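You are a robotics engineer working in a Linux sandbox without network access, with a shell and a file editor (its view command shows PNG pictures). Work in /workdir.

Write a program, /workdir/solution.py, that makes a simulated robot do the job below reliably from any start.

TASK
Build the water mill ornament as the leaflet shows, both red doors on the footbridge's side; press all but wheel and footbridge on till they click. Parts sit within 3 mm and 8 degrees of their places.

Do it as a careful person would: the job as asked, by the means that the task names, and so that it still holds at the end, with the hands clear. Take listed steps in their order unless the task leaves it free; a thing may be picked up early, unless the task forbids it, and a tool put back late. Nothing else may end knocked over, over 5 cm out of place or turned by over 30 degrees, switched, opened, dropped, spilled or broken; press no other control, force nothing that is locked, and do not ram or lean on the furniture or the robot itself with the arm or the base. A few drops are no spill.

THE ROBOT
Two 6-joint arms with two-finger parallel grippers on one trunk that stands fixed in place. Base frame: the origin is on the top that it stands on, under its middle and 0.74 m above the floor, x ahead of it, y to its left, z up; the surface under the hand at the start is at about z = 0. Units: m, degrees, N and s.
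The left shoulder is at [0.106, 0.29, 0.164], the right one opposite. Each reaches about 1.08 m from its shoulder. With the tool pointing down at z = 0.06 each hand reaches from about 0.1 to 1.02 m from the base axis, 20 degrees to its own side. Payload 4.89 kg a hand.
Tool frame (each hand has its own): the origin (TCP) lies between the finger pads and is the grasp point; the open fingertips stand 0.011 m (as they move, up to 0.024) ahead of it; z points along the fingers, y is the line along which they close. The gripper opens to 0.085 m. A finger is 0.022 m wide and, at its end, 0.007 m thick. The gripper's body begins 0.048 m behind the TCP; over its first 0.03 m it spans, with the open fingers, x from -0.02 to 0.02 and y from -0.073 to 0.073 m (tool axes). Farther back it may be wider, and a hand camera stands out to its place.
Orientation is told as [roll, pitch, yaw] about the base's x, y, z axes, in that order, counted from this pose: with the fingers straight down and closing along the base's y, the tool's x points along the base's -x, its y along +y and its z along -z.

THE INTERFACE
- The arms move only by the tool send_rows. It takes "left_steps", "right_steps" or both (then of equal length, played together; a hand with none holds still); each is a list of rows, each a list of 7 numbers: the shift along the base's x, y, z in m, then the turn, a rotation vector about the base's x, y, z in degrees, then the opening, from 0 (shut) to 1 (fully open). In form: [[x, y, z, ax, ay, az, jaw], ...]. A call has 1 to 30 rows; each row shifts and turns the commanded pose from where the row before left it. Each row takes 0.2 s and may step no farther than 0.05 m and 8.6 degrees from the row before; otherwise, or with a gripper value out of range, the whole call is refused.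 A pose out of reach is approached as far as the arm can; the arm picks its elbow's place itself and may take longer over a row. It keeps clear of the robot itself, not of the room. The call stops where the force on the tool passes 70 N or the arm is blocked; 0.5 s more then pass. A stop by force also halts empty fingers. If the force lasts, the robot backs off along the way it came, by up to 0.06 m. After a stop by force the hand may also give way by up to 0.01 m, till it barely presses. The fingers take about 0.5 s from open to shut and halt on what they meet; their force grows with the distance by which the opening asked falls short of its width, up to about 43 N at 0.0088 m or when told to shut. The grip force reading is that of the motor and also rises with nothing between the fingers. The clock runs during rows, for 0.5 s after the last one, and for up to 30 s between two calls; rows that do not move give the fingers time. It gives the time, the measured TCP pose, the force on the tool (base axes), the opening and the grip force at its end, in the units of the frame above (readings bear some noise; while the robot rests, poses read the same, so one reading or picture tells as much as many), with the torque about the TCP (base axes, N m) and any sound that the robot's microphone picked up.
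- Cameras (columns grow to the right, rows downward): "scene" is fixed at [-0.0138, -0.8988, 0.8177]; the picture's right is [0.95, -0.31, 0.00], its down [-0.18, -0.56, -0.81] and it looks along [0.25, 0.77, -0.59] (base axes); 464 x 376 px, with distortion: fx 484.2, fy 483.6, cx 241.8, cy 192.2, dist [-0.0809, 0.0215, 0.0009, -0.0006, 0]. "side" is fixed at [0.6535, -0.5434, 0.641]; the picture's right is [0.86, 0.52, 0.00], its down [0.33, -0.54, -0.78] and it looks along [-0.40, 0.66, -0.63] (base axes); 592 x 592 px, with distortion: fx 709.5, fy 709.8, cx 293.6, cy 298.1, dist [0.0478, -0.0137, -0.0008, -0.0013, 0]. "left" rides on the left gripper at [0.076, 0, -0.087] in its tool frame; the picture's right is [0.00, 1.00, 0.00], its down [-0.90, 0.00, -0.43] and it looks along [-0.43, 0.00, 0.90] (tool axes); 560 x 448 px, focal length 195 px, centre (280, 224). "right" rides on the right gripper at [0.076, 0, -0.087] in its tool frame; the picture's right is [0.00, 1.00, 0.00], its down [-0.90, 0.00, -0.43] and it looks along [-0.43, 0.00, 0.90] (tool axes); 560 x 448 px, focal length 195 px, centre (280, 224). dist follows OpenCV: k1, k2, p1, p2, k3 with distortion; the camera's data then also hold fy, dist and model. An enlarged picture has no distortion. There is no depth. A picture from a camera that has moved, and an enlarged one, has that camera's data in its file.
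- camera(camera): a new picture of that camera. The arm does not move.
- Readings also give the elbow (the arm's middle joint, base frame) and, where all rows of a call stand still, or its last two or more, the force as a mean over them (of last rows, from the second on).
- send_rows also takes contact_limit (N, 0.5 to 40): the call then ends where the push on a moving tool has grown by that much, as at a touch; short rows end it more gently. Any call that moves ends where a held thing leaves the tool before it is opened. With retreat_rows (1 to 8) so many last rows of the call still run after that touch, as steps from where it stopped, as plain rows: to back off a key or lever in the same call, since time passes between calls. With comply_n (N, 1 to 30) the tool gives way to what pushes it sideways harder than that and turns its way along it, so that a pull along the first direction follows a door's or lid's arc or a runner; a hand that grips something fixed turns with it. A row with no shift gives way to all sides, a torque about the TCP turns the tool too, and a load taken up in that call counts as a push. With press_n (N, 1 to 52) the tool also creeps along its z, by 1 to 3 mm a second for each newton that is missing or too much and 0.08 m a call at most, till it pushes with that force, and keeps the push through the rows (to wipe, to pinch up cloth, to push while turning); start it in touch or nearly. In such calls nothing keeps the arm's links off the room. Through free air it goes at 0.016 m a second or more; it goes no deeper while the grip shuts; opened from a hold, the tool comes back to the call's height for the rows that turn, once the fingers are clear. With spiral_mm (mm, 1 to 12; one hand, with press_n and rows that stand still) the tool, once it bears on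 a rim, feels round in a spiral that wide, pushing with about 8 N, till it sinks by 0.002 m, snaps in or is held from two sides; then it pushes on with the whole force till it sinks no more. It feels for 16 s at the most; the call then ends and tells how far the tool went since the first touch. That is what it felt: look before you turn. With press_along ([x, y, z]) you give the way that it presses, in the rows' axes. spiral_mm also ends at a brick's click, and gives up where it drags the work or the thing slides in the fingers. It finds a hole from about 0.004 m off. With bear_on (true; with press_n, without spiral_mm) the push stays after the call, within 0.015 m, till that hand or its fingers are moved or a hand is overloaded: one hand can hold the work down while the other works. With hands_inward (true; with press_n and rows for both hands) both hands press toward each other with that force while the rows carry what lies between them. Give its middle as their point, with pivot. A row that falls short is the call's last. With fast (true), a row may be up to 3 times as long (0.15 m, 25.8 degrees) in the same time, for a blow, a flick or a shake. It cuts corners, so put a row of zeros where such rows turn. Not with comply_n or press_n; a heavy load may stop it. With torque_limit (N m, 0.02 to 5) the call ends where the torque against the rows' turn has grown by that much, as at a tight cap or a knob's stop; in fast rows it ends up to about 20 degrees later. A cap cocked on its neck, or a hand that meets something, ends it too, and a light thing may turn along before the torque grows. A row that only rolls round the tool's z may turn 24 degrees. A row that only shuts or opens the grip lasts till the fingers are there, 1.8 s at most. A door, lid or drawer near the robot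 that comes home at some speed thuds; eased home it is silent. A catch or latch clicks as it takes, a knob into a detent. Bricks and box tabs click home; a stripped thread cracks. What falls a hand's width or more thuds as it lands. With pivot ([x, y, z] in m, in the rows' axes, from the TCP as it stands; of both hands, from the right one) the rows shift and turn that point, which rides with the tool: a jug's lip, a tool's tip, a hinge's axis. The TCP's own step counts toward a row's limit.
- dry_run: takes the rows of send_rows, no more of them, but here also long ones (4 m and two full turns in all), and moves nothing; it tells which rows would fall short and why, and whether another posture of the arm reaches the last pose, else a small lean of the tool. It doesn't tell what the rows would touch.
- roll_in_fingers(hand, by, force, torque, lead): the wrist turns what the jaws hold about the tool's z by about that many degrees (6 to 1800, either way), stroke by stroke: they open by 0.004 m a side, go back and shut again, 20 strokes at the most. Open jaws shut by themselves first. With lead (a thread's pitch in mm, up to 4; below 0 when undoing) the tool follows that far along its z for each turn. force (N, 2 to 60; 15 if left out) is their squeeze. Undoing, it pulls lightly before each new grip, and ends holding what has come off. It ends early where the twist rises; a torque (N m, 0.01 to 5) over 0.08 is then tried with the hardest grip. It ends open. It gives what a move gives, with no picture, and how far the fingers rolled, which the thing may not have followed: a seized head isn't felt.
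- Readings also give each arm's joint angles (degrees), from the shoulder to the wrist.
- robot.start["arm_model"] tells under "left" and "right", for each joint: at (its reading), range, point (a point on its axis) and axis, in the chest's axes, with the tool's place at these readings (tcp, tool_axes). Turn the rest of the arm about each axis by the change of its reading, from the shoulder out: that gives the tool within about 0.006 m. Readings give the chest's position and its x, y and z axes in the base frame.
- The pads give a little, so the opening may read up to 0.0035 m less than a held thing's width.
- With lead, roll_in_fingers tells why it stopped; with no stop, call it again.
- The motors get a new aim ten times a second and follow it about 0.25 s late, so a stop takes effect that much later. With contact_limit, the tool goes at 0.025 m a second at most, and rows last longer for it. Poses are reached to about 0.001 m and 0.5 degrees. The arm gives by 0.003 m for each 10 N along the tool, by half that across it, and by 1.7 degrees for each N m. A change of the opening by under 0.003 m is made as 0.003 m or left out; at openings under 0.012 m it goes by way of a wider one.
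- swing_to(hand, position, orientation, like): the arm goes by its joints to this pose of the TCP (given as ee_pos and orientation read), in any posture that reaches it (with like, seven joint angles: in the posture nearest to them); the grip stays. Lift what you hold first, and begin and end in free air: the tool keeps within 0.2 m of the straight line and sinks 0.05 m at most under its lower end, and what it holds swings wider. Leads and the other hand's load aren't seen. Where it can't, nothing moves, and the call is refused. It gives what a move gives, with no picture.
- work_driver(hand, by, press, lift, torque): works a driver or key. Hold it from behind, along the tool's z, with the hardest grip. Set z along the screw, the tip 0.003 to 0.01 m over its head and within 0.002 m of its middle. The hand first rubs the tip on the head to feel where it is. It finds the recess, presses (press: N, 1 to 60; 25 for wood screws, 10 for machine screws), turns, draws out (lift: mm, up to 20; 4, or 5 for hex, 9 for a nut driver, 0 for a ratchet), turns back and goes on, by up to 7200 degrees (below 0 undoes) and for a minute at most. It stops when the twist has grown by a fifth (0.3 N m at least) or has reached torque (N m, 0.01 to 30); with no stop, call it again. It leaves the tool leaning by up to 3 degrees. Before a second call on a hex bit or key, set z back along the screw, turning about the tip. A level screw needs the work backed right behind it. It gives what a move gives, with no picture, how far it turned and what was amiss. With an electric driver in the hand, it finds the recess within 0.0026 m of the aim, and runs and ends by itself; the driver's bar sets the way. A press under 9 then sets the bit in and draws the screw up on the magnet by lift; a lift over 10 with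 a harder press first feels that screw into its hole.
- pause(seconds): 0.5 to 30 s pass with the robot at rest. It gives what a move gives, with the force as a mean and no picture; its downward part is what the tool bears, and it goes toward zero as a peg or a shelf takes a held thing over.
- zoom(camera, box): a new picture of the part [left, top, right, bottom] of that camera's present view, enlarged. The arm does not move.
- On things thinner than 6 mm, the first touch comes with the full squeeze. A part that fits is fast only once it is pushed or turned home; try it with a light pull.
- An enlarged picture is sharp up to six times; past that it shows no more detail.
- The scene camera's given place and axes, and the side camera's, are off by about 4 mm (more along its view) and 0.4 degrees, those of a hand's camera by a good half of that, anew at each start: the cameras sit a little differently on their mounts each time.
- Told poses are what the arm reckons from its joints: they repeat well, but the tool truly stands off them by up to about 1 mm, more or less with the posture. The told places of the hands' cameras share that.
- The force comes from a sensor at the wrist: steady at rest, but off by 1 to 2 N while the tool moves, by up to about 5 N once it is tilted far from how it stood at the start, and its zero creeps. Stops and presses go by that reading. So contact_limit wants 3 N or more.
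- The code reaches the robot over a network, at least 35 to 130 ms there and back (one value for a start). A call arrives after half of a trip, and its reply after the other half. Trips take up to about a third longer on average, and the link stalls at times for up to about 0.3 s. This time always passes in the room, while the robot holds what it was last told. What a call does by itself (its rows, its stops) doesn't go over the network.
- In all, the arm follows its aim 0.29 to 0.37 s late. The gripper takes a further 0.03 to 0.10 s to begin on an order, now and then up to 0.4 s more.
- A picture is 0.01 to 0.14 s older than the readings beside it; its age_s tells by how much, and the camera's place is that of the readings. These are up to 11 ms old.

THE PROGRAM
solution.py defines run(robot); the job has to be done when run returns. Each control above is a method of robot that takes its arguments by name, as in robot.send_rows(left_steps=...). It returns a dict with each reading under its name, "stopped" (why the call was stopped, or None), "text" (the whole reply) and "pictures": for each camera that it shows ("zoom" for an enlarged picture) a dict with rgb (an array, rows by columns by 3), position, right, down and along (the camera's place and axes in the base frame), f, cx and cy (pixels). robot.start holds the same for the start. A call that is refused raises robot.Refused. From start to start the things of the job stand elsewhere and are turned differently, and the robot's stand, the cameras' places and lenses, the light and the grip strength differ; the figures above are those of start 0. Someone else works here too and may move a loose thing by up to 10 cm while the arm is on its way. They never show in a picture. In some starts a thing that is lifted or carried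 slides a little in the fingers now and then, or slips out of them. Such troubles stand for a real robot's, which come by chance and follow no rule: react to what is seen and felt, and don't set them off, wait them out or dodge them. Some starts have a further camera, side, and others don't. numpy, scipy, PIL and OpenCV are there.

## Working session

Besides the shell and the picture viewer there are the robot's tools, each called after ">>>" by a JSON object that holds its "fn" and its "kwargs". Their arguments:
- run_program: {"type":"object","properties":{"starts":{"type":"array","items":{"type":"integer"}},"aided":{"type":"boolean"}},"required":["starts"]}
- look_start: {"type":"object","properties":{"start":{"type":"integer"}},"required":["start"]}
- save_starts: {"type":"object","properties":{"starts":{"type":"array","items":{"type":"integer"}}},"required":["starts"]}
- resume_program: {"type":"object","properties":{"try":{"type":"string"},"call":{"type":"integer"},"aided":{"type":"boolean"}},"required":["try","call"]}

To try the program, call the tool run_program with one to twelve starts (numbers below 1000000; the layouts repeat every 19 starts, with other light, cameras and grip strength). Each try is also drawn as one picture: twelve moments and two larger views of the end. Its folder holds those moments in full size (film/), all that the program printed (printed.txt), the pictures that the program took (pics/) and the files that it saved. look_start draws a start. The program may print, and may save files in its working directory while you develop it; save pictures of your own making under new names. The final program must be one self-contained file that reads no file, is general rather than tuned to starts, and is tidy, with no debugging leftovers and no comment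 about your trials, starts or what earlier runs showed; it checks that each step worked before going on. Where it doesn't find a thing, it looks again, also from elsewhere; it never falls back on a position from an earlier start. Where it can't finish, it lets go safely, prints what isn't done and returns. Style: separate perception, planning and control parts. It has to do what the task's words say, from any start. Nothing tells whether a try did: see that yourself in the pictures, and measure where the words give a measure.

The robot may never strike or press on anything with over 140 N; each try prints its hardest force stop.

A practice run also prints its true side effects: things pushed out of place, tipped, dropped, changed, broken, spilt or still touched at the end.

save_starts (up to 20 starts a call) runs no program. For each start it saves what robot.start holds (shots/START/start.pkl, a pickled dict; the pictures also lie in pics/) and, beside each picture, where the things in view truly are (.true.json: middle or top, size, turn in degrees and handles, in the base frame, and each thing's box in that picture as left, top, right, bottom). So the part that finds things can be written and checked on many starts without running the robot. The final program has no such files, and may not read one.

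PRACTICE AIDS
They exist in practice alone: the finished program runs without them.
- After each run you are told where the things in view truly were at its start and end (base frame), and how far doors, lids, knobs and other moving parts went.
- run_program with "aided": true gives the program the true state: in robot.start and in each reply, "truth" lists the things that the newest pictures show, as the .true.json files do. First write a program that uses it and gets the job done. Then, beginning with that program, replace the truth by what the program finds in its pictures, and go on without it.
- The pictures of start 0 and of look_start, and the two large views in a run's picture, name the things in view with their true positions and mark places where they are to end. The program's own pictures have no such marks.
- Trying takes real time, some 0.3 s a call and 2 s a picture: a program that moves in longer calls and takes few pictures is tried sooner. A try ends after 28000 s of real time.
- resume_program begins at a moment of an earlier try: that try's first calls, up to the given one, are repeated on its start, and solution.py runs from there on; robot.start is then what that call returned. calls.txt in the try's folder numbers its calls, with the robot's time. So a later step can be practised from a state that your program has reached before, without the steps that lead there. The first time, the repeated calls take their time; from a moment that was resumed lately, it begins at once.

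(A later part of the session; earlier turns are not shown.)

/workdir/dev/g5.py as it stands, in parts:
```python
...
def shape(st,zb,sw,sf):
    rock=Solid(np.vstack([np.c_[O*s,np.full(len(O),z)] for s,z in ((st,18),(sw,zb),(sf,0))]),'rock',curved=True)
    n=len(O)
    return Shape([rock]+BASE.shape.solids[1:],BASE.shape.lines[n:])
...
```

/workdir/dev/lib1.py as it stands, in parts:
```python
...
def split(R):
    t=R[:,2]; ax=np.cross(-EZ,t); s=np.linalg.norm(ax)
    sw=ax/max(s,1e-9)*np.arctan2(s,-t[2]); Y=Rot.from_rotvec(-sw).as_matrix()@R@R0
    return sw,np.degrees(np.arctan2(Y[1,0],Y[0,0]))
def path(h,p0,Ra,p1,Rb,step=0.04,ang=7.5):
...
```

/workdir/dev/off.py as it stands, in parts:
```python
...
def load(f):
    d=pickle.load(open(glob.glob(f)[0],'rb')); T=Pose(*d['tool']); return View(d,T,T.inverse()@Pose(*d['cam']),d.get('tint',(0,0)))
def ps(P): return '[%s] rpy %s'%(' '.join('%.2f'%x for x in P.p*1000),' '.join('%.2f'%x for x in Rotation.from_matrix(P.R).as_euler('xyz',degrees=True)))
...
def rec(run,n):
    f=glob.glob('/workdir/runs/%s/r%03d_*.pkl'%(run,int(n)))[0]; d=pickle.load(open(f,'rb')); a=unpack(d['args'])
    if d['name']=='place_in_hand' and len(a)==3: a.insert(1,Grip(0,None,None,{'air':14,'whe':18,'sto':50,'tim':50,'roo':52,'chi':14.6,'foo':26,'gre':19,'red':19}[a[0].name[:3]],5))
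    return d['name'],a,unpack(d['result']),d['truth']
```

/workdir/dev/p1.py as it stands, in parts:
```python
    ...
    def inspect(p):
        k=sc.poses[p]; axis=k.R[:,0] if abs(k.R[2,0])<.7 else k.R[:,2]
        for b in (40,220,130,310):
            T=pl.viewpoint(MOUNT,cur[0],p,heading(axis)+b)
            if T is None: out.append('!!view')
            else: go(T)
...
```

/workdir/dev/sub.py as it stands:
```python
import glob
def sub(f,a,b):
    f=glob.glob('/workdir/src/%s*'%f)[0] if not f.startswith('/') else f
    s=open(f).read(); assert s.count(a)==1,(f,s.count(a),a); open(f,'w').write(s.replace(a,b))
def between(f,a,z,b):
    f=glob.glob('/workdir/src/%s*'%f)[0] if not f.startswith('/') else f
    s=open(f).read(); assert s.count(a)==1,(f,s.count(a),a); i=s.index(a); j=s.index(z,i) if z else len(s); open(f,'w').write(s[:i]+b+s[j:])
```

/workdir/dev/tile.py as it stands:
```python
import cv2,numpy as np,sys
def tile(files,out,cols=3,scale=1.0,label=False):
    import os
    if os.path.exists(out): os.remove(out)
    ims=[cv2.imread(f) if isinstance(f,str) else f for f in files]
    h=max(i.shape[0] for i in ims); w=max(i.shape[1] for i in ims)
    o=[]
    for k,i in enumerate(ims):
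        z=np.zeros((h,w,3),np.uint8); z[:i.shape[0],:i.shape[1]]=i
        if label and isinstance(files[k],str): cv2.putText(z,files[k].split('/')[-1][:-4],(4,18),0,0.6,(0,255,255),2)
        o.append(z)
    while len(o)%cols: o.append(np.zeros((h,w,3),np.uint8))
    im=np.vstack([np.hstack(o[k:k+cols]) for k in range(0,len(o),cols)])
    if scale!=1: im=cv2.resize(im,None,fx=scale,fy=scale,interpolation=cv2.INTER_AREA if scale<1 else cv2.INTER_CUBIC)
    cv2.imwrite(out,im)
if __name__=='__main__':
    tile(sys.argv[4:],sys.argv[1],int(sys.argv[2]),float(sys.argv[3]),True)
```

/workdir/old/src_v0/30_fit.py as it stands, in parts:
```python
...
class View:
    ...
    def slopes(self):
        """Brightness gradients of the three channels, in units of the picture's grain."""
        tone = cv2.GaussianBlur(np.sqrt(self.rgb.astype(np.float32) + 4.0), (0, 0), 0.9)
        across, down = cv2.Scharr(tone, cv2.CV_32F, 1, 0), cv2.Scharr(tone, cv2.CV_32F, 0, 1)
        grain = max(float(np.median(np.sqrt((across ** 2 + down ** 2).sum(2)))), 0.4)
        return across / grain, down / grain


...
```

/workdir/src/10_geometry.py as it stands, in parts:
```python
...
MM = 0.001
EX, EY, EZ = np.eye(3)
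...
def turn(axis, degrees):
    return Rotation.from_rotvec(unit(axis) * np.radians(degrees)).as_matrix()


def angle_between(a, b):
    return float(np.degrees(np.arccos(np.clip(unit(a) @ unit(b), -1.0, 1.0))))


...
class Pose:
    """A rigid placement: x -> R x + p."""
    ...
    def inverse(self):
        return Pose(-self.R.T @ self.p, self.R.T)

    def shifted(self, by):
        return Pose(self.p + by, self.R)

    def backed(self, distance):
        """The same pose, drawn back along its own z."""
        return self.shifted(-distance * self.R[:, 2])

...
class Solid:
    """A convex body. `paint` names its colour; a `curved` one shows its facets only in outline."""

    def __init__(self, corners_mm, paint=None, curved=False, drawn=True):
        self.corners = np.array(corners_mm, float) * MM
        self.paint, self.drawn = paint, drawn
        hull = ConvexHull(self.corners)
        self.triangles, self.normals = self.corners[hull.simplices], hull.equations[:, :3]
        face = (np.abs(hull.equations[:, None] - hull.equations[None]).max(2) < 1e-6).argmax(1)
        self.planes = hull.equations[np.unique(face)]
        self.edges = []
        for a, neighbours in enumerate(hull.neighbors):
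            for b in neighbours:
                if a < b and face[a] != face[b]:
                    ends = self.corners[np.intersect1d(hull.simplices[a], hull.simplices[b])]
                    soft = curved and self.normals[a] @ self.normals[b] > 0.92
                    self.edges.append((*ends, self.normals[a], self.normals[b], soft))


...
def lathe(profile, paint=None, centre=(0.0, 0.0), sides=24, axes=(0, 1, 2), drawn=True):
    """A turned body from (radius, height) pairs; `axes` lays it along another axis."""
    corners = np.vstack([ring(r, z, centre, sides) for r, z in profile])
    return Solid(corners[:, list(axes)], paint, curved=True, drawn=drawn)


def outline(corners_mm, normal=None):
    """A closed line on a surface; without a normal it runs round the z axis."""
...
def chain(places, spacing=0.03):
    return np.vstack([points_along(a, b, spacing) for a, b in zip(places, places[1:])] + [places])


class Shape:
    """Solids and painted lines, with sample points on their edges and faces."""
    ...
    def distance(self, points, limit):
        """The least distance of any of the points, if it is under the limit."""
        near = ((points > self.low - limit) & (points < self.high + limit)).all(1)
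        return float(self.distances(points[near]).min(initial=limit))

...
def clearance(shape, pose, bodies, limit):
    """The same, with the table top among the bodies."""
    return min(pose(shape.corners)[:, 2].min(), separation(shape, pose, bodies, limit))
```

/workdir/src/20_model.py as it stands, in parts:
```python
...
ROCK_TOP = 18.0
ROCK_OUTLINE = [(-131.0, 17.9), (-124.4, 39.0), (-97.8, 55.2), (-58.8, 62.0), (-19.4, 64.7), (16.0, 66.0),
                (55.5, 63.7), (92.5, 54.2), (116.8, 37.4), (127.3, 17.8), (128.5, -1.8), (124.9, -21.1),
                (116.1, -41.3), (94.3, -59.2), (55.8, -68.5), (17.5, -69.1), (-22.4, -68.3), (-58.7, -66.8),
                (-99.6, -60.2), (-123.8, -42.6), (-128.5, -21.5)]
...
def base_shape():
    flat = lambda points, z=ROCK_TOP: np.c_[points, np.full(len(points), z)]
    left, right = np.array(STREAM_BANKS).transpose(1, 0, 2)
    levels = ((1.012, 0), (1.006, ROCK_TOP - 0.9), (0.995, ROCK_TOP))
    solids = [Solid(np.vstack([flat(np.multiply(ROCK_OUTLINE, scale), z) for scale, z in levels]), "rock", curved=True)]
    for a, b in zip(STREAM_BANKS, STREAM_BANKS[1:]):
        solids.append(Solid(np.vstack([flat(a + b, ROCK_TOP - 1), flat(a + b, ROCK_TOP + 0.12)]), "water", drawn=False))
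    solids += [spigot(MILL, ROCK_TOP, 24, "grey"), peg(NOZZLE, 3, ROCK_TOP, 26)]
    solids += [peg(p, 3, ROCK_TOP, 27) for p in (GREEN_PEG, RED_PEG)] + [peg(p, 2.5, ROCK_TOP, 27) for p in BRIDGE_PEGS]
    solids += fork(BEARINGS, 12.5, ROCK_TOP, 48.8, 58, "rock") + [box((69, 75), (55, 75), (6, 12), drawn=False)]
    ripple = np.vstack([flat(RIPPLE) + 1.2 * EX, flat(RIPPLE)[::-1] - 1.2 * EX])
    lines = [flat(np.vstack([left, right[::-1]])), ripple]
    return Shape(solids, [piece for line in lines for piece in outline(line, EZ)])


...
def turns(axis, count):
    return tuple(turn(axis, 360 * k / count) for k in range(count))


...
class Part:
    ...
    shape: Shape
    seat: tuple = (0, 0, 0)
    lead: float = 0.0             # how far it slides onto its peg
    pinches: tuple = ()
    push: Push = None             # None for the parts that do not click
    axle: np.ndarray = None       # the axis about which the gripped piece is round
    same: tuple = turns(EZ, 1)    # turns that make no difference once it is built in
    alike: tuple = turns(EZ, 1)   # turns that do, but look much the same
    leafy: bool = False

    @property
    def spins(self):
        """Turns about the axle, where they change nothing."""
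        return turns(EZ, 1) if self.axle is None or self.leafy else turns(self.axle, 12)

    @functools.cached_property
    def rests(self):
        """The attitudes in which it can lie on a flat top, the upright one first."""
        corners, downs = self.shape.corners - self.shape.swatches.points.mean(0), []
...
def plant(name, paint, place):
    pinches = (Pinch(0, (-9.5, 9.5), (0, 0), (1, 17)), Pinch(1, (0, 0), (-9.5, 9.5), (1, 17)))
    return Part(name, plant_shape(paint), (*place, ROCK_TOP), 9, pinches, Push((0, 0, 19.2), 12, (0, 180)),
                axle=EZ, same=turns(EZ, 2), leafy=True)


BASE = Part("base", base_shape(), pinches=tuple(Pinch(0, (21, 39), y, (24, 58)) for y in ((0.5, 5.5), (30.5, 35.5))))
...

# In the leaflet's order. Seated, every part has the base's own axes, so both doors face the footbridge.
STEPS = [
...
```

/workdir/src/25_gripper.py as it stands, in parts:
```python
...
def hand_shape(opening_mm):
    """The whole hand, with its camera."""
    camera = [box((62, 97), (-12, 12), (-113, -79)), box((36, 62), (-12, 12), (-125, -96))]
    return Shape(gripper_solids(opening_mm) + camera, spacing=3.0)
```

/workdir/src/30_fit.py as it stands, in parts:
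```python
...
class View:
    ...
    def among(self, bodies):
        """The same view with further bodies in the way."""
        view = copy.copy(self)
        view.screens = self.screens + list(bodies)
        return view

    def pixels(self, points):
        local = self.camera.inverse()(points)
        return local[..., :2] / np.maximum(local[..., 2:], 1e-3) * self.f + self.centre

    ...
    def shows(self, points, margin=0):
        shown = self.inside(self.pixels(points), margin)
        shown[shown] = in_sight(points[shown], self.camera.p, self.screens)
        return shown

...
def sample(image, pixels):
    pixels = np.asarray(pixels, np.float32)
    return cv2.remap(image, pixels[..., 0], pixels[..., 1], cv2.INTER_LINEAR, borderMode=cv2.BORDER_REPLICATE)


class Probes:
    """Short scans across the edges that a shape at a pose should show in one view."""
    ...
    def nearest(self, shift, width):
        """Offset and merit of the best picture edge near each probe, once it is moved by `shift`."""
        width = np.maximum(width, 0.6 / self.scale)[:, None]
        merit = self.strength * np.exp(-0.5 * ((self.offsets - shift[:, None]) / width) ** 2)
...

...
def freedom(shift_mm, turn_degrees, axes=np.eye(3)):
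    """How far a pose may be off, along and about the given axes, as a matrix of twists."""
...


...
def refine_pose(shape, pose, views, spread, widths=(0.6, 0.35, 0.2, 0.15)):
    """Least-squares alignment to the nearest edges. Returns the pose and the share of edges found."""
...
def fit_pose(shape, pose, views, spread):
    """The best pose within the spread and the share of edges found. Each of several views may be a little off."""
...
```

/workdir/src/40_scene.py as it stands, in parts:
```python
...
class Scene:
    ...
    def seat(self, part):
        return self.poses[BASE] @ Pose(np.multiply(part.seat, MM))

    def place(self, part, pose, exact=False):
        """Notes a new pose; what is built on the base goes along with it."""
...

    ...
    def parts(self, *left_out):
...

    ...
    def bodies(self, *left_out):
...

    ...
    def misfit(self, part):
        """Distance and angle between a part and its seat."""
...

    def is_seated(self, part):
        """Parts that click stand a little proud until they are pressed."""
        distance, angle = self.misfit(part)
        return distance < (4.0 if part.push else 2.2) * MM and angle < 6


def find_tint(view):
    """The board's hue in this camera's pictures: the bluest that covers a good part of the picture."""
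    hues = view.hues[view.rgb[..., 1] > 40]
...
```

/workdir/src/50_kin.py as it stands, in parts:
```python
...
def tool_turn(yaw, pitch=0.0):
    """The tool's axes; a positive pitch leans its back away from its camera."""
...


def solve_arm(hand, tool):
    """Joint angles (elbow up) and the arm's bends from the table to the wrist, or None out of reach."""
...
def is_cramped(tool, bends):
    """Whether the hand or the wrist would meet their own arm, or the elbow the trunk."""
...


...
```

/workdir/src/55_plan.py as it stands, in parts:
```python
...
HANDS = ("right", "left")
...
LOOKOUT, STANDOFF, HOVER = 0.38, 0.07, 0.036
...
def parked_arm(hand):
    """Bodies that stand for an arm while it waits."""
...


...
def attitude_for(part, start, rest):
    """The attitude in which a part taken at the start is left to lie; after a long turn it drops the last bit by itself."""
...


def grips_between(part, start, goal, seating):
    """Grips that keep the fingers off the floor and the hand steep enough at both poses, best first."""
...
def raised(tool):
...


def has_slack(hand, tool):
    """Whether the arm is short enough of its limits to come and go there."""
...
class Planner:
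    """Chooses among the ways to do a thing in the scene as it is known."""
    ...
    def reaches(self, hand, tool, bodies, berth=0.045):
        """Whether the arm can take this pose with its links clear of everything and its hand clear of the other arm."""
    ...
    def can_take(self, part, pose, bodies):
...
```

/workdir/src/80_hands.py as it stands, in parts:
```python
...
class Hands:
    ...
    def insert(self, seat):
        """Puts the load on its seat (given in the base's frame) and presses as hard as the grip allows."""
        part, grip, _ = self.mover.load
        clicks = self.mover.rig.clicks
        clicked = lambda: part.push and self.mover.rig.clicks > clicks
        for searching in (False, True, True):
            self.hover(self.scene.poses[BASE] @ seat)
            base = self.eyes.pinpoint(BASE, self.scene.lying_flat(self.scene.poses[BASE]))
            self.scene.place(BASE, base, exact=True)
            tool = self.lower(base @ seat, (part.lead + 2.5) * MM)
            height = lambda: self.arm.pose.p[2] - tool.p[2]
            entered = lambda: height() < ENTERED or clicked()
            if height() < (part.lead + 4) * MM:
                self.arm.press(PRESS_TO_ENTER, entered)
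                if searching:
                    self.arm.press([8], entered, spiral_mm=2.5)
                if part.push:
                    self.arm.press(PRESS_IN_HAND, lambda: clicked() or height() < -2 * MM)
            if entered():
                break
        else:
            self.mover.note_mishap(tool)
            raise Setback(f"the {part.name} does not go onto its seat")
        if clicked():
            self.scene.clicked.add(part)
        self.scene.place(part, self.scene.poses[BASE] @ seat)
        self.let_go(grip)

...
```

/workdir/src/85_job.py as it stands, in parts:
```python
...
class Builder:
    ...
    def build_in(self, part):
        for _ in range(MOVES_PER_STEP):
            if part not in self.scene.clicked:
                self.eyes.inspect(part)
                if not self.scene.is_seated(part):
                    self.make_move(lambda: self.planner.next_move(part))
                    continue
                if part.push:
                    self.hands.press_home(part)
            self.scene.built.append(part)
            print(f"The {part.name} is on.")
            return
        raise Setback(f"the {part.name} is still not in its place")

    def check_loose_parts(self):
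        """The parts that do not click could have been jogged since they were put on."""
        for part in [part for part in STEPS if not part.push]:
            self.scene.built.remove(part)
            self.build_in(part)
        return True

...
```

View /workdir/view/a.png

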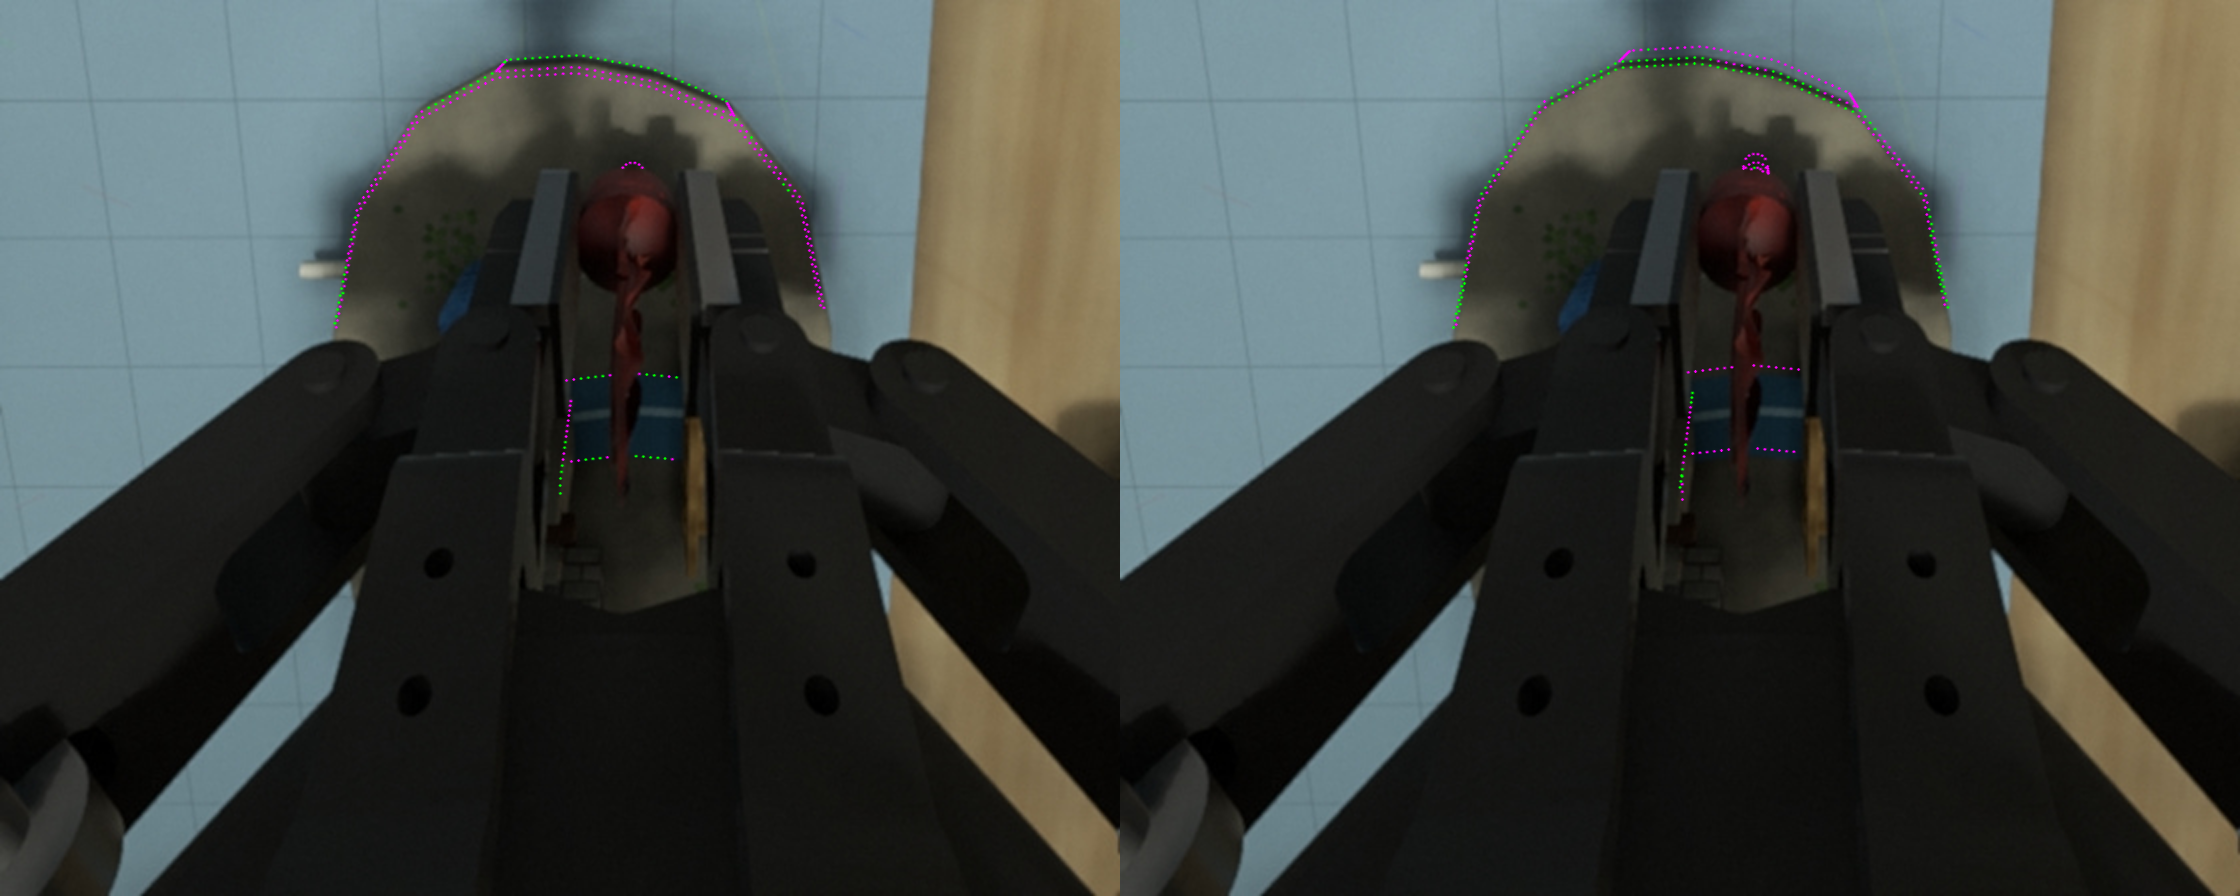

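```bash
cd /workdir/dev; export OMP_NUM_THREADS=1; cat > q10.py <<'E'
from off import *
# collect base views with good poses
out=[]
for f in sorted(glob.glob('/workdir/runs/0[12]*/r*_mount_from_base.pkl')):
    run=f.split('/')[-2]; n=int(f.split('/')[-1][1:4])
    try: _,a,r,t=rec(run,n)
    except Exception as e: continue
    if r is None or not r[2]: continue
    for v in a[1]:
        v.camera=v.tool@r[0]; v=v.among(a[0].parts(BASE)); out.append((run,v,r[1]))
print(len(out),len({o[0] for o in out}))
E_=BASE.shape.edges
n=len(E_.points); S=np.zeros((n,41)); C=np.zeros(n)
xs=np.linspace(-2,2,41)*MM
for run,v,P in out[::2]:
    P2,_=refine_pose(BASE.shape,P,[v],freedom(.3,.1))
    p=Probes(BASE.shape,P2,v,3*MM)
    out_sign=np.sign((p.pull[:,:2]*(p.points-P2.p)[:,:2]).sum(1))
    for k,x in enumerate(xs):
        S[p.index,k]+=p.nearest(out_sign*x,0.1*MM)[1]
    C[p.index]+=1
r=np.hypot(E_.points[:,0]/.128,E_.points[:,1]/.066); ang=np.degrees(np.arctan2(E_.points[:,1]/.066,E_.points[:,0]/.128))
level=np.abs(E_.tangents[:,2])<.01
for z in (0,17.1,18):
    print('ring',z)
    for a in range(-180,180,30):
        m=level&(r>.85)&(np.abs(E_.points[:,2]/MM-z)<.05)&(ang>=a)&(ang<a+30)
        if C[m].sum()>20:
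            prof=S[m].sum(0)/C[m].sum(); print('%5d n%5d'%(a,C[m].sum()),' '.join('%2d'%(x*100) for x in prof[::2]),'peak %.1f'%(xs[prof.argmax()]/MM))
E
timeout 550 python3 q10.py
```

```text
124 23
ring 0
ring 17.1
 -180 n 1166 15 19 24 27 28 29 30 33 35 32 24 15  7  4  2  1  1  1  1  2  2 peak -0.4
 -150 n 1959  6 10 13 13 11 12 17 26 38 47 47 38 27 18 12  7  4  2  1  1  1 peak -0.1
 -120 n 2232  4  6 10 15 21 27 33 36 37 38 36 33 26 19 12  7  3  1  1  1  1 peak -0.3
  -90 n 2293  2  4  7 11 16 21 26 28 30 32 33 33 32 28 19 10  4  1  1  1  1 peak 0.2
  -60 n 1736  1  2  3  6  9 11 14 19 27 33 35 30 21 14  9  5  3  1  1  1  1 peak -0.1
  -30 n 1178  1  2  3  4  6 12 22 34 44 44 33 19  9  4  2  1  0  0  0  0  0 peak -0.3
    0 n 1172  2  2  3  5  8 15 27 38 43 37 24 12  5  2  1  0  0  0  0  0  0 peak -0.4
   30 n 1798  0  0  0  1  1  3  8 15 26 35 36 30 19 12  8  5  2  1  0  0  0 peak -0.1
   60 n 2108  1  1  1  2  3  6 11 22 35 44 42 32 21 15 14 12  9  5  2  1  1 peak -0.1
   90 n 2140  0  0  0  1  2  4 10 19 29 36 36 31 25 20 16 12  7  3  2  1  1 peak -0.1
  120 n 1965  3  5  7  9 10 12 17 25 36 45 46 39 29 20 13  7  3  1  0  0  0 peak -0.1
  150 n 1175 13 17 20 22 24 26 30 36 40 38 29 17  8  3  1  0  0  0  0  0  0 peak -0.4
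ring 18
 -180 n 1167  1  3  6 10 14 17 21 24 27 30 33 35 36 33 25 15  8  4  2  1  1 peak 0.4
 -150 n 1959  0  0  1  3  6  9 12 15 18 25 35 43 44 37 29 23 19 16 12  7  3 peak 0.3
 -120 n 2232  1  2  3  5  8 12 20 29 36 39 37 32 27 24 22 21 18 14  9  5  3 peak -0.2
  -90 n 3517  0  1  1  2  4  6  9 14 25 38 45 41 29 18 13 12 14 14 10  5  2 peak 0.0
  -60 n 1736  0  0  0  1  2  3  5  8 11 17 23 27 27 25 22 20 18 13  9  6  3 peak 0.3
  -30 n 1178  0  0  0  0  0  0  1  3  6 14 25 36 43 43 33 20  9  4  1  0  0 peak 0.5
    0 n 1173  0  0  0  0  1  2  3  5 10 18 29 38 41 35 24 13  6  2  0  0  0 peak 0.4
   30 n 1798  0  0  0  0  0  1  1  3  7 14 22 26 26 23 20 18 14 11  8  5  3 peak 0.3
   60 n 2886  1  1  1  1  1  2  5 10 19 29 34 34 29 23 16 11  8  8  9  9  7 peak 0.1
   90 n 2140  0  0  0  0  0  0  2  5 11 19 27 32 32 28 21 16 14 14 13 10  6 peak 0.3
  120 n 1904  0  0  0  1  2  4  7 12 18 27 35 39 38 32 28 25 22 18 12  6  2 peak 0.2
  150 n 1177  0  2  5  8 11 14 17 20 24 28 33 38 41 38 29 17  8  3  1  0  0 peak 0.4
```

```bash
cd /workdir/dev; export OMP_NUM_THREADS=1; cat > q11.py <<'E'
from off import *
out=[]
for f in sorted(glob.glob('/workdir/runs/0[12]*/r*_mount_from_base.pkl')):
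    run=f.split('/')[-2]; n=int(f.split('/')[-1][1:4])
    try: _,a,r,t=rec(run,n)
    except Exception as e: continue
    if r is None or not r[2]: continue
    for v in a[1]:
        v.camera=v.tool@r[0]; v=v.among(a[0].parts(BASE)); out.append((run,v,r[1]))
inner=Shape(BASE.shape.solids[1:],BASE.shape.lines)
st=0.2; X,Y=np.meshgrid(np.arange(-140,140,st),np.arange(-78,78,st))
acc={z:np.zeros(X.shape+(3,)) for z in (17.0,18.0)}; G={z:np.zeros(X.shape) for z in acc}; W=np.zeros(X.shape)
for run,v,P in out:
    P2,_=refine_pose(BASE.shape,P,[v],freedom(.2,.05))
    c=P2(np.dstack([X[::10,::10],Y[::10,::10],0*X[::10,::10]+18.5]).reshape(-1,3)*MM)
    w=cv2.resize(v.shows(c,4).reshape(X[::10,::10].shape).astype(np.float32),X.shape[::-1])
    for z in acc:
        px=v.pixels(P2(np.dstack([X,Y,0*X+z])*MM)); im=sample(v.rgb,px).astype(float)
        g=sample(np.sqrt((v.slopes[0]**2+v.slopes[1]**2).sum(2)),px); G[z]+=w*g/(g+8); acc[z]+=w[...,None]*im
    W+=w
pickle.dump((X,Y,{z:G[z]/(W+.01) for z in G}),open('outline.pkl','wb'))
ims=[]
for z in acc:
    im=cv2.cvtColor(np.uint8(np.clip(G[z]/(W+.01)*330,0,255)),cv2.COLOR_GRAY2BGR)
    for x,y in ROCK_OUTLINE: cv2.circle(im,(int((x+140)/st),int((y+78)/st)),2,(0,0,255),-1)
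    ims.append(im[::-1])
tile(ims,'../view/a.png',1)
E
timeout 550 python3 q11.py
```

```text
(no output)
```

View /workdir/view/a.png

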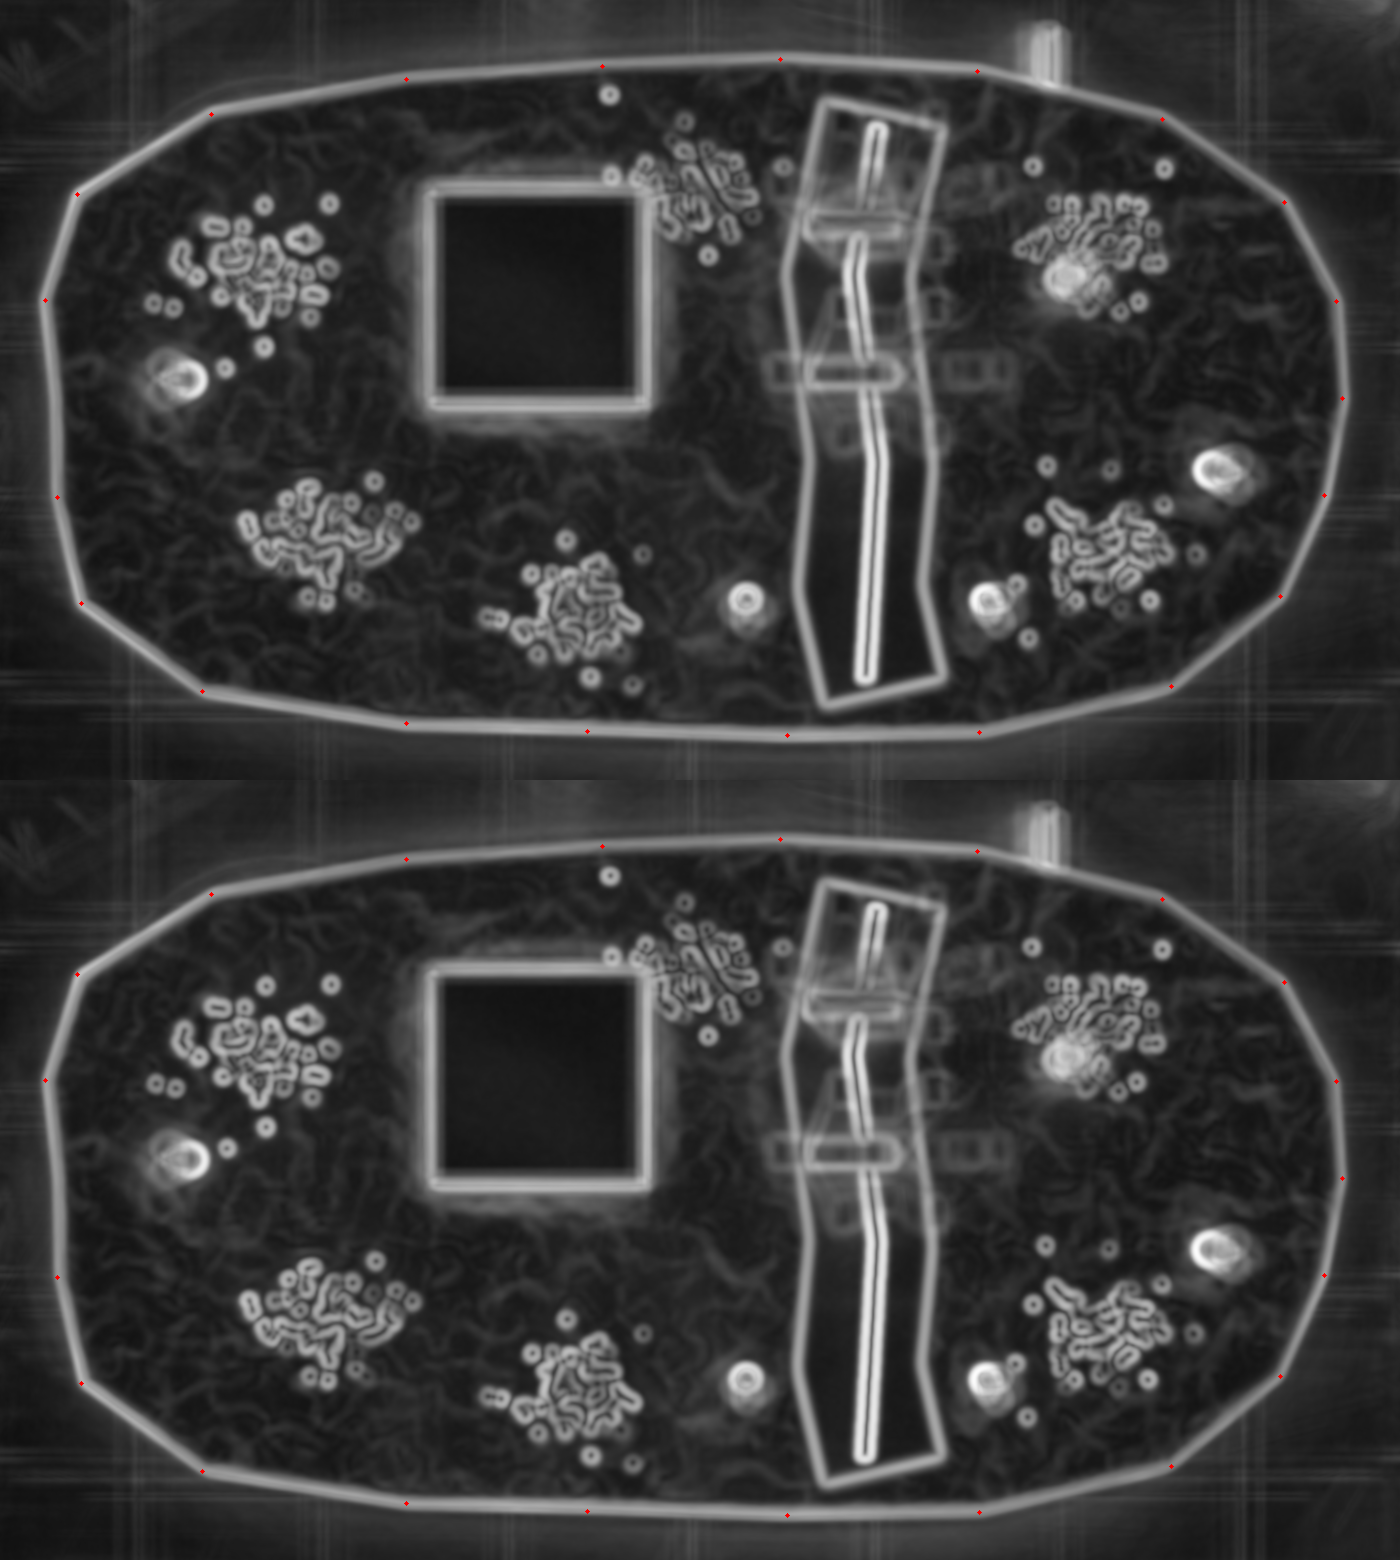

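```bash
cd /workdir/dev; export OMP_NUM_THREADS=1; cat > q12.py <<'E'
from off import *
def variant(levels,soft_top):
    flat = lambda points, z=ROCK_TOP: np.c_[points, np.full(len(points), z)]
    rock=Solid(np.vstack([flat(np.multiply(ROCK_OUTLINE, scale), z) for scale, z in levels]), "rock", curved=True)
    if soft_top: rock.edges=[(*e[:4],True) for e in rock.edges]
    return Shape([rock]+BASE.shape.solids[1:],BASE.shape.lines)
V={'old':BASE.shape,'one':variant(((1.012,0),(1.002,17.4)),False),'soft':variant(((1.012,0),(1.002,17.4)),True)}
if __name__=='__main__':
  cases=[]
  for d in sorted(glob.glob('/workdir/runs/0[12]*_start*')):
    run=d.split('/')[-1]; ref=None
    for f in sorted(glob.glob(d+'/r*_identify.pkl')+glob.glob(d+'/r*_pinpoint.pkl')):
        raw=pickle.load(open(f,'rb'))
        if raw['args'][1][0][1]!='base' or not raw['truth']: continue
        t=[x for x in raw['truth'] if 'rock base' in x['name']]
        if not t: continue
        t=(tuple(t[0]['centre']),t[0]['yaw']); n=int(f.split('/')[-1][1:4])
        try: name,a,r,_=rec(run,n)
        except Exception: continue
        if name=='identify': ref=(r[0],t) if r and r[0] else None
        elif ref and ref[1]==t: cases.append((run,n,ref[0],a[2]))
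  print(len(cases)); rng=np.random.default_rng(0); spread=freedom((1.5,1.5,.01),(.01,.01,.8)); res={}
  for run,n,P,v in cases:
    at=P.inverse()(v.tool.p)*[1,1,0]; P0=P.shifted(np.r_[rng.normal(0,.6,2),0]*MM)
    for k,s in V.items():
        near,far=refine_pose(s,P0,[v],spread),fit_pose(s,P0,[v],spread)
        res.setdefault(k,[]).append([*(P.R.T@(near[0](at)-P(at)))[:2]/MM,near[1],*(P.R.T@(far[0](at)-P(at)))[:2]/MM,far[1],at[0]/MM])
  pickle.dump((res,[c[:2] for c in cases]),open('q12.pkl','wb'))
  for k,r in res.items():
    r=np.array(r); dn,df=np.hypot(r[:,0],r[:,1]),np.hypot(r[:,3],r[:,4]); pick=np.where(r[:,5]>r[:,2]+.04,df,dn)
    for nm,d in (('near',dn),('far',df),('pick',pick)): print(k,nm,np.percentile(d,(50,75,90,95,100)).round(2))
    print('  share',np.percentile(r[:,2],(0,5,50)).round(2),np.percentile(r[:,5],(0,5,50)).round(2),[(cases[i][0],cases[i][1],r[i].round(2).tolist()) for i in np.argsort(-pick)[:4]])
E
timeout 570 python3 q12.py
```

```text
48
old near [0.58 0.88 1.06 1.16 1.31]
old far [0.55 0.91 1.28 2.58 2.88]
old pick [0.61 0.97 1.27 2.58 2.88]
  share [0.18 0.21 0.31] [0.18 0.23 0.31] [('025_start56', 122, [0.55, 0.32, 0.22, 2.77, -0.76, 0.28, 100.59]), ('025_start56', 112, [-0.0, -1.16, 0.19, 2.36, -1.39, 0.29, 101.19]), ('025_start56', 114, [0.27, 0.17, 0.22, 2.52, -0.86, 0.28, 100.79]), ('025_start56', 118, [0.42, -0.55, 0.21, 2.25, -0.89, 0.28, 100.09])]
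one near [0.49 0.76 0.93 1.09 1.29]
one far [0.54 0.9  1.42 3.29 3.64]
one pick [0.53 0.77 0.96 1.17 1.29]
  share [0.21 0.25 0.35] [0.21 0.26 0.35] [('017_start27', 84, [0.38, -1.23, 0.37, 0.4, -1.23, 0.37, -105.46]), ('025_start56', 57, [1.23, 0.16, 0.37, 1.26, 0.16, 0.36, -47.34]), ('018_start0', 58, [0.07, 0.12, 0.32, 0.5, 1.08, 0.37, -47.67]), ('022_start2', 15, [0.41, -1.06, 0.5, 0.41, -1.06, 0.5, 72.39])]
soft near [0.45 0.77 0.94 1.09 1.33]
soft far [0.53 0.92 1.27 1.34 1.49]
soft pick [0.46 0.78 0.98 1.18 1.33]
  share [0.24 0.28 0.35] [0.24 0.28 0.36] [('025_start56', 57, [1.31, 0.2, 0.38, 1.33, 0.2, 0.38, -47.34]), ('017_start27', 84, [0.7, -1.11, 0.36, 0.71, -1.12, 0.37, -105.46]), ('018_start0', 58, [0.0, 0.06, 0.31, 0.54, 1.09, 0.36, -47.67]), ('022_start2', 15, [0.41, -1.06, 0.5, 0.41, -1.06, 0.5, 72.39])]
```

```bash
cd /workdir; python3 - <<'E'
import sys; sys.path.insert(0,'dev')
from sub import *
sub('10','''    """A convex body. `paint` names its colour; a `curved` one shows its facets only in outline."""

    def __init__(self, corners_mm, paint=None, curved=False, drawn=True):''','''    """A convex body. `paint` names its colour; edges that bend by less than `smooth` degrees show only in outline."""

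    def __init__(self, corners_mm, paint=None, smooth=0, drawn=True):''')
sub('10','soft = curved and self.normals[a] @ self.normals[b] > 0.92','soft = angle_between(self.normals[a], self.normals[b]) < smooth')
sub('10','paint, curved=True, drawn','paint, smooth=23, drawn')
sub('20','''    levels = ((1.012, 0), (1.006, ROCK_TOP - 0.9), (0.995, ROCK_TOP))
    solids = [Solid(np.vstack([flat(np.multiply(ROCK_OUTLINE, scale), z) for scale, z in levels]), "rock", curved=True)]
''','''    solids = [Solid(np.vstack([flat(np.multiply(ROCK_OUTLINE, 1.012), 0), flat(ROCK_OUTLINE)]), "rock", smooth=180)]
''')
sub('80','self.scene.place(BASE, base, exact=True)','self.scene.place(BASE, base)')
sub('85','''                self.eyes.inspect(part)
                if not self.scene.is_seated(part):
''','''                if not self.is_seated(part):
''')
sub('85','''    def check_loose_parts''','''    def is_seated(self, part):
        """Looks at the part, and at the base too if the part seems just off its seat."""
        self.eyes.inspect(part)
        if not self.scene.is_seated(part) and self.scene.misfit(part)[0] < 0.01:
            self.eyes.inspect(BASE)
        return self.scene.is_seated(part)

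    def check_loose_parts''')
E
ls runs | head -30; find runs/00* -iname '*leaf*' | head -20; ls runs/002*/ | head -40
```

```text
002_start4
003_start4
004_start2
005_start2
006_start2
007_start18
008_start18
009_start18
010_start18
011_start18
012_start25
013_start19
013_start20
013_start22
013_start23
013_start24
013_start26
013_start27
013_start28
013_start29
013_start31
013_start33
013_start34
014_start2
015_start2
016_start18
016_start2
016_start27
017_start2
017_start27
runs/002_start4/leaf_all.json
runs/002_start4/leaf_side.png
runs/002_start4/leaf_all.png
runs/002_start4/leaf_4.json
runs/002_start4/leaf_1.png
runs/002_start4/leaf_3.json
runs/002_start4/leaf_side.json
runs/002_start4/leaf_1.json
runs/002_start4/leaf_4.png
runs/002_start4/leaf_0.json
runs/002_start4/leaf_0.png
runs/002_start4/leaf_2.png
runs/002_start4/leaf_3.png
runs/002_start4/leaf_2.json
calls.txt
film
film.png
leaf_0.json
leaf_0.png
leaf_1.json
leaf_1.png
leaf_2.json
leaf_2.png
leaf_3.json
leaf_3.png
leaf_4.json
leaf_4.png
leaf_all.json
leaf_all.png
leaf_side.json
leaf_side.png
pics
printed.txt
solution.py
```

```bash
cd /workdir; python3 dev/tile.py view/a.png 3 1 runs/002_start4/leaf_all.png runs/002_start4/leaf_[0-4].png
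```

```text
(no output)
```

View /workdir/view/a.png

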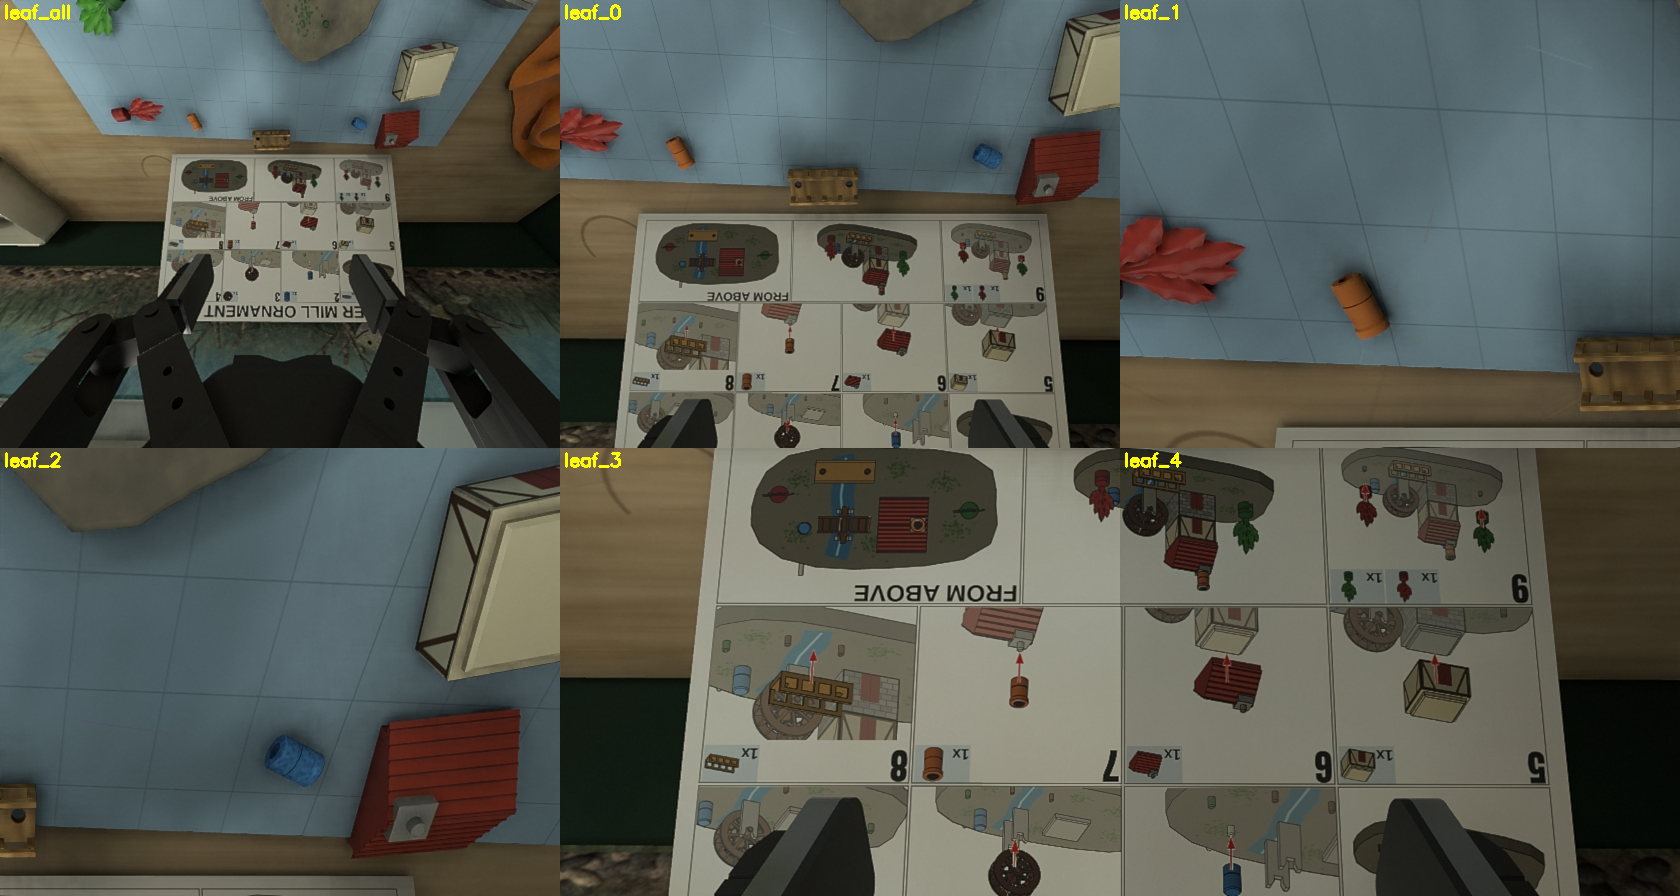

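```bash
cd /workdir/dev; export OMP_NUM_THREADS=1; python3 - <<'E'
from sub import *
sub('20','''    leafy: bool = False
''','''    leafy: bool = False
    twist: float = 0.0            # its turn on the seat
''')
sub('20','same=turns(EZ, 2), leafy=True)','same=turns(EZ, 2), leafy=True, twist=8.5)')
sub('20',"Seated, every part has the base's own axes, so both doors face the footbridge.","Seated, the storeys have the base's own axes, so both doors face the footbridge.")
sub('40','Pose(np.multiply(part.seat, MM))','Pose(np.multiply(part.seat, MM), turn(EZ, part.twist))')
E
cat > q13.py <<'E'
from off import *
import time
def lean(T): return angle_between(T.R[:,2],-EZ)
n,(part,vs,sc),r,t=rec('025_start12',20); sc.place(part,r[0]); P=r[0]; pl=Planner(sc); bodies=sc.bodies(part)
print(ps(P),ps(sc.board),[ (s.low.round(2),s.high.round(2)) for s,_ in sc.clutter])
g=grips_between(part,P,attitude_for(part,P,np.eye(3)),False); print(len(g),pl.can_take(part,P,bodies))
why=collections.Counter()
for x in g[::3]:
    T=x.start@x.tool
    for h in HANDS:
        a=solve_arm(h,T)
        if a is None: why[h,'reach']+=1
        elif not has_slack(h,T): why[h,'slack',round(a[0][2]/5)*5]+=1
        elif clearance(hand_shape(round(x.width+2*x.gap)),T,bodies,MM)<.8*MM: why[h,'clear']+=1
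        else:
            for k,Q in enumerate((T,T.backed(STANDOFF),raised(T))):
                a=solve_arm(h,Q)
                if not has_slack(h,Q): why[h,'slack2',k]+=1; break
                if is_cramped(Q,a[1]): why[h,'cramped',k]+=1; break
                if not pl.reaches(h,Q,bodies): why[h,'limbs',k,tuple(i for i,(s,p) in enumerate(bodies+parked_arm(HANDS[h==HANDS[0]])) if s.distance(p.inverse()(chain(a[1][4:])),.056)<.056)]+=1; break
            else: why[h,'ok',round(lean(T))]+=1
print(why)
cv2.imwrite('../view/a.png',vs[0].rgb[:,:,::-1])
for h in HANDS:
    for yaw in (21,111,-69,-159):
        T=Pose(P(part.shape.middle),tool_turn(yaw)); a=solve_arm(h,T); print(h,yaw,a and a[0].round(),a and is_cramped(T,a[1]))
E
python3 q13.py
```

```text
[120.46 238.01 7.19] rpy -5.17 -11.57 21.30 [261.54 27.43 -0.64] rpy 0.01 -0.01 -93.19 [(array([0.21, 0.38, 0.  ]), array([0.46, 0.62, 0.09]))]
1500 False
Counter({('left', 'reach'): 425, ('right', 'limbs', 0, (15,)): 269, ('right', 'limbs', 0, (0, 15)): 192, ('left', 'slack', 160): 53, ('right', 'cramped', 0): 22, ('right', 'limbs', 0, (0,)): 17, ('left', 'cramped', 0): 9, ('left', 'slack', 155): 7, ('left', 'slack2', 1): 5, ('left', 'limbs', 2, (1,)): 1})
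right 21 [ 73.  34.  94. 128.  90.  52.] False
right 111 [ 73.  34.  94. 128.  90. -38.] False
right -69 [ 73.  34.  94. 128.  90. 142.] False
right -159 [  73.   34.   94.  128.   90. -128.] False
left 21 None None
left 111 None None
left -69 None None
left -159 None None
```

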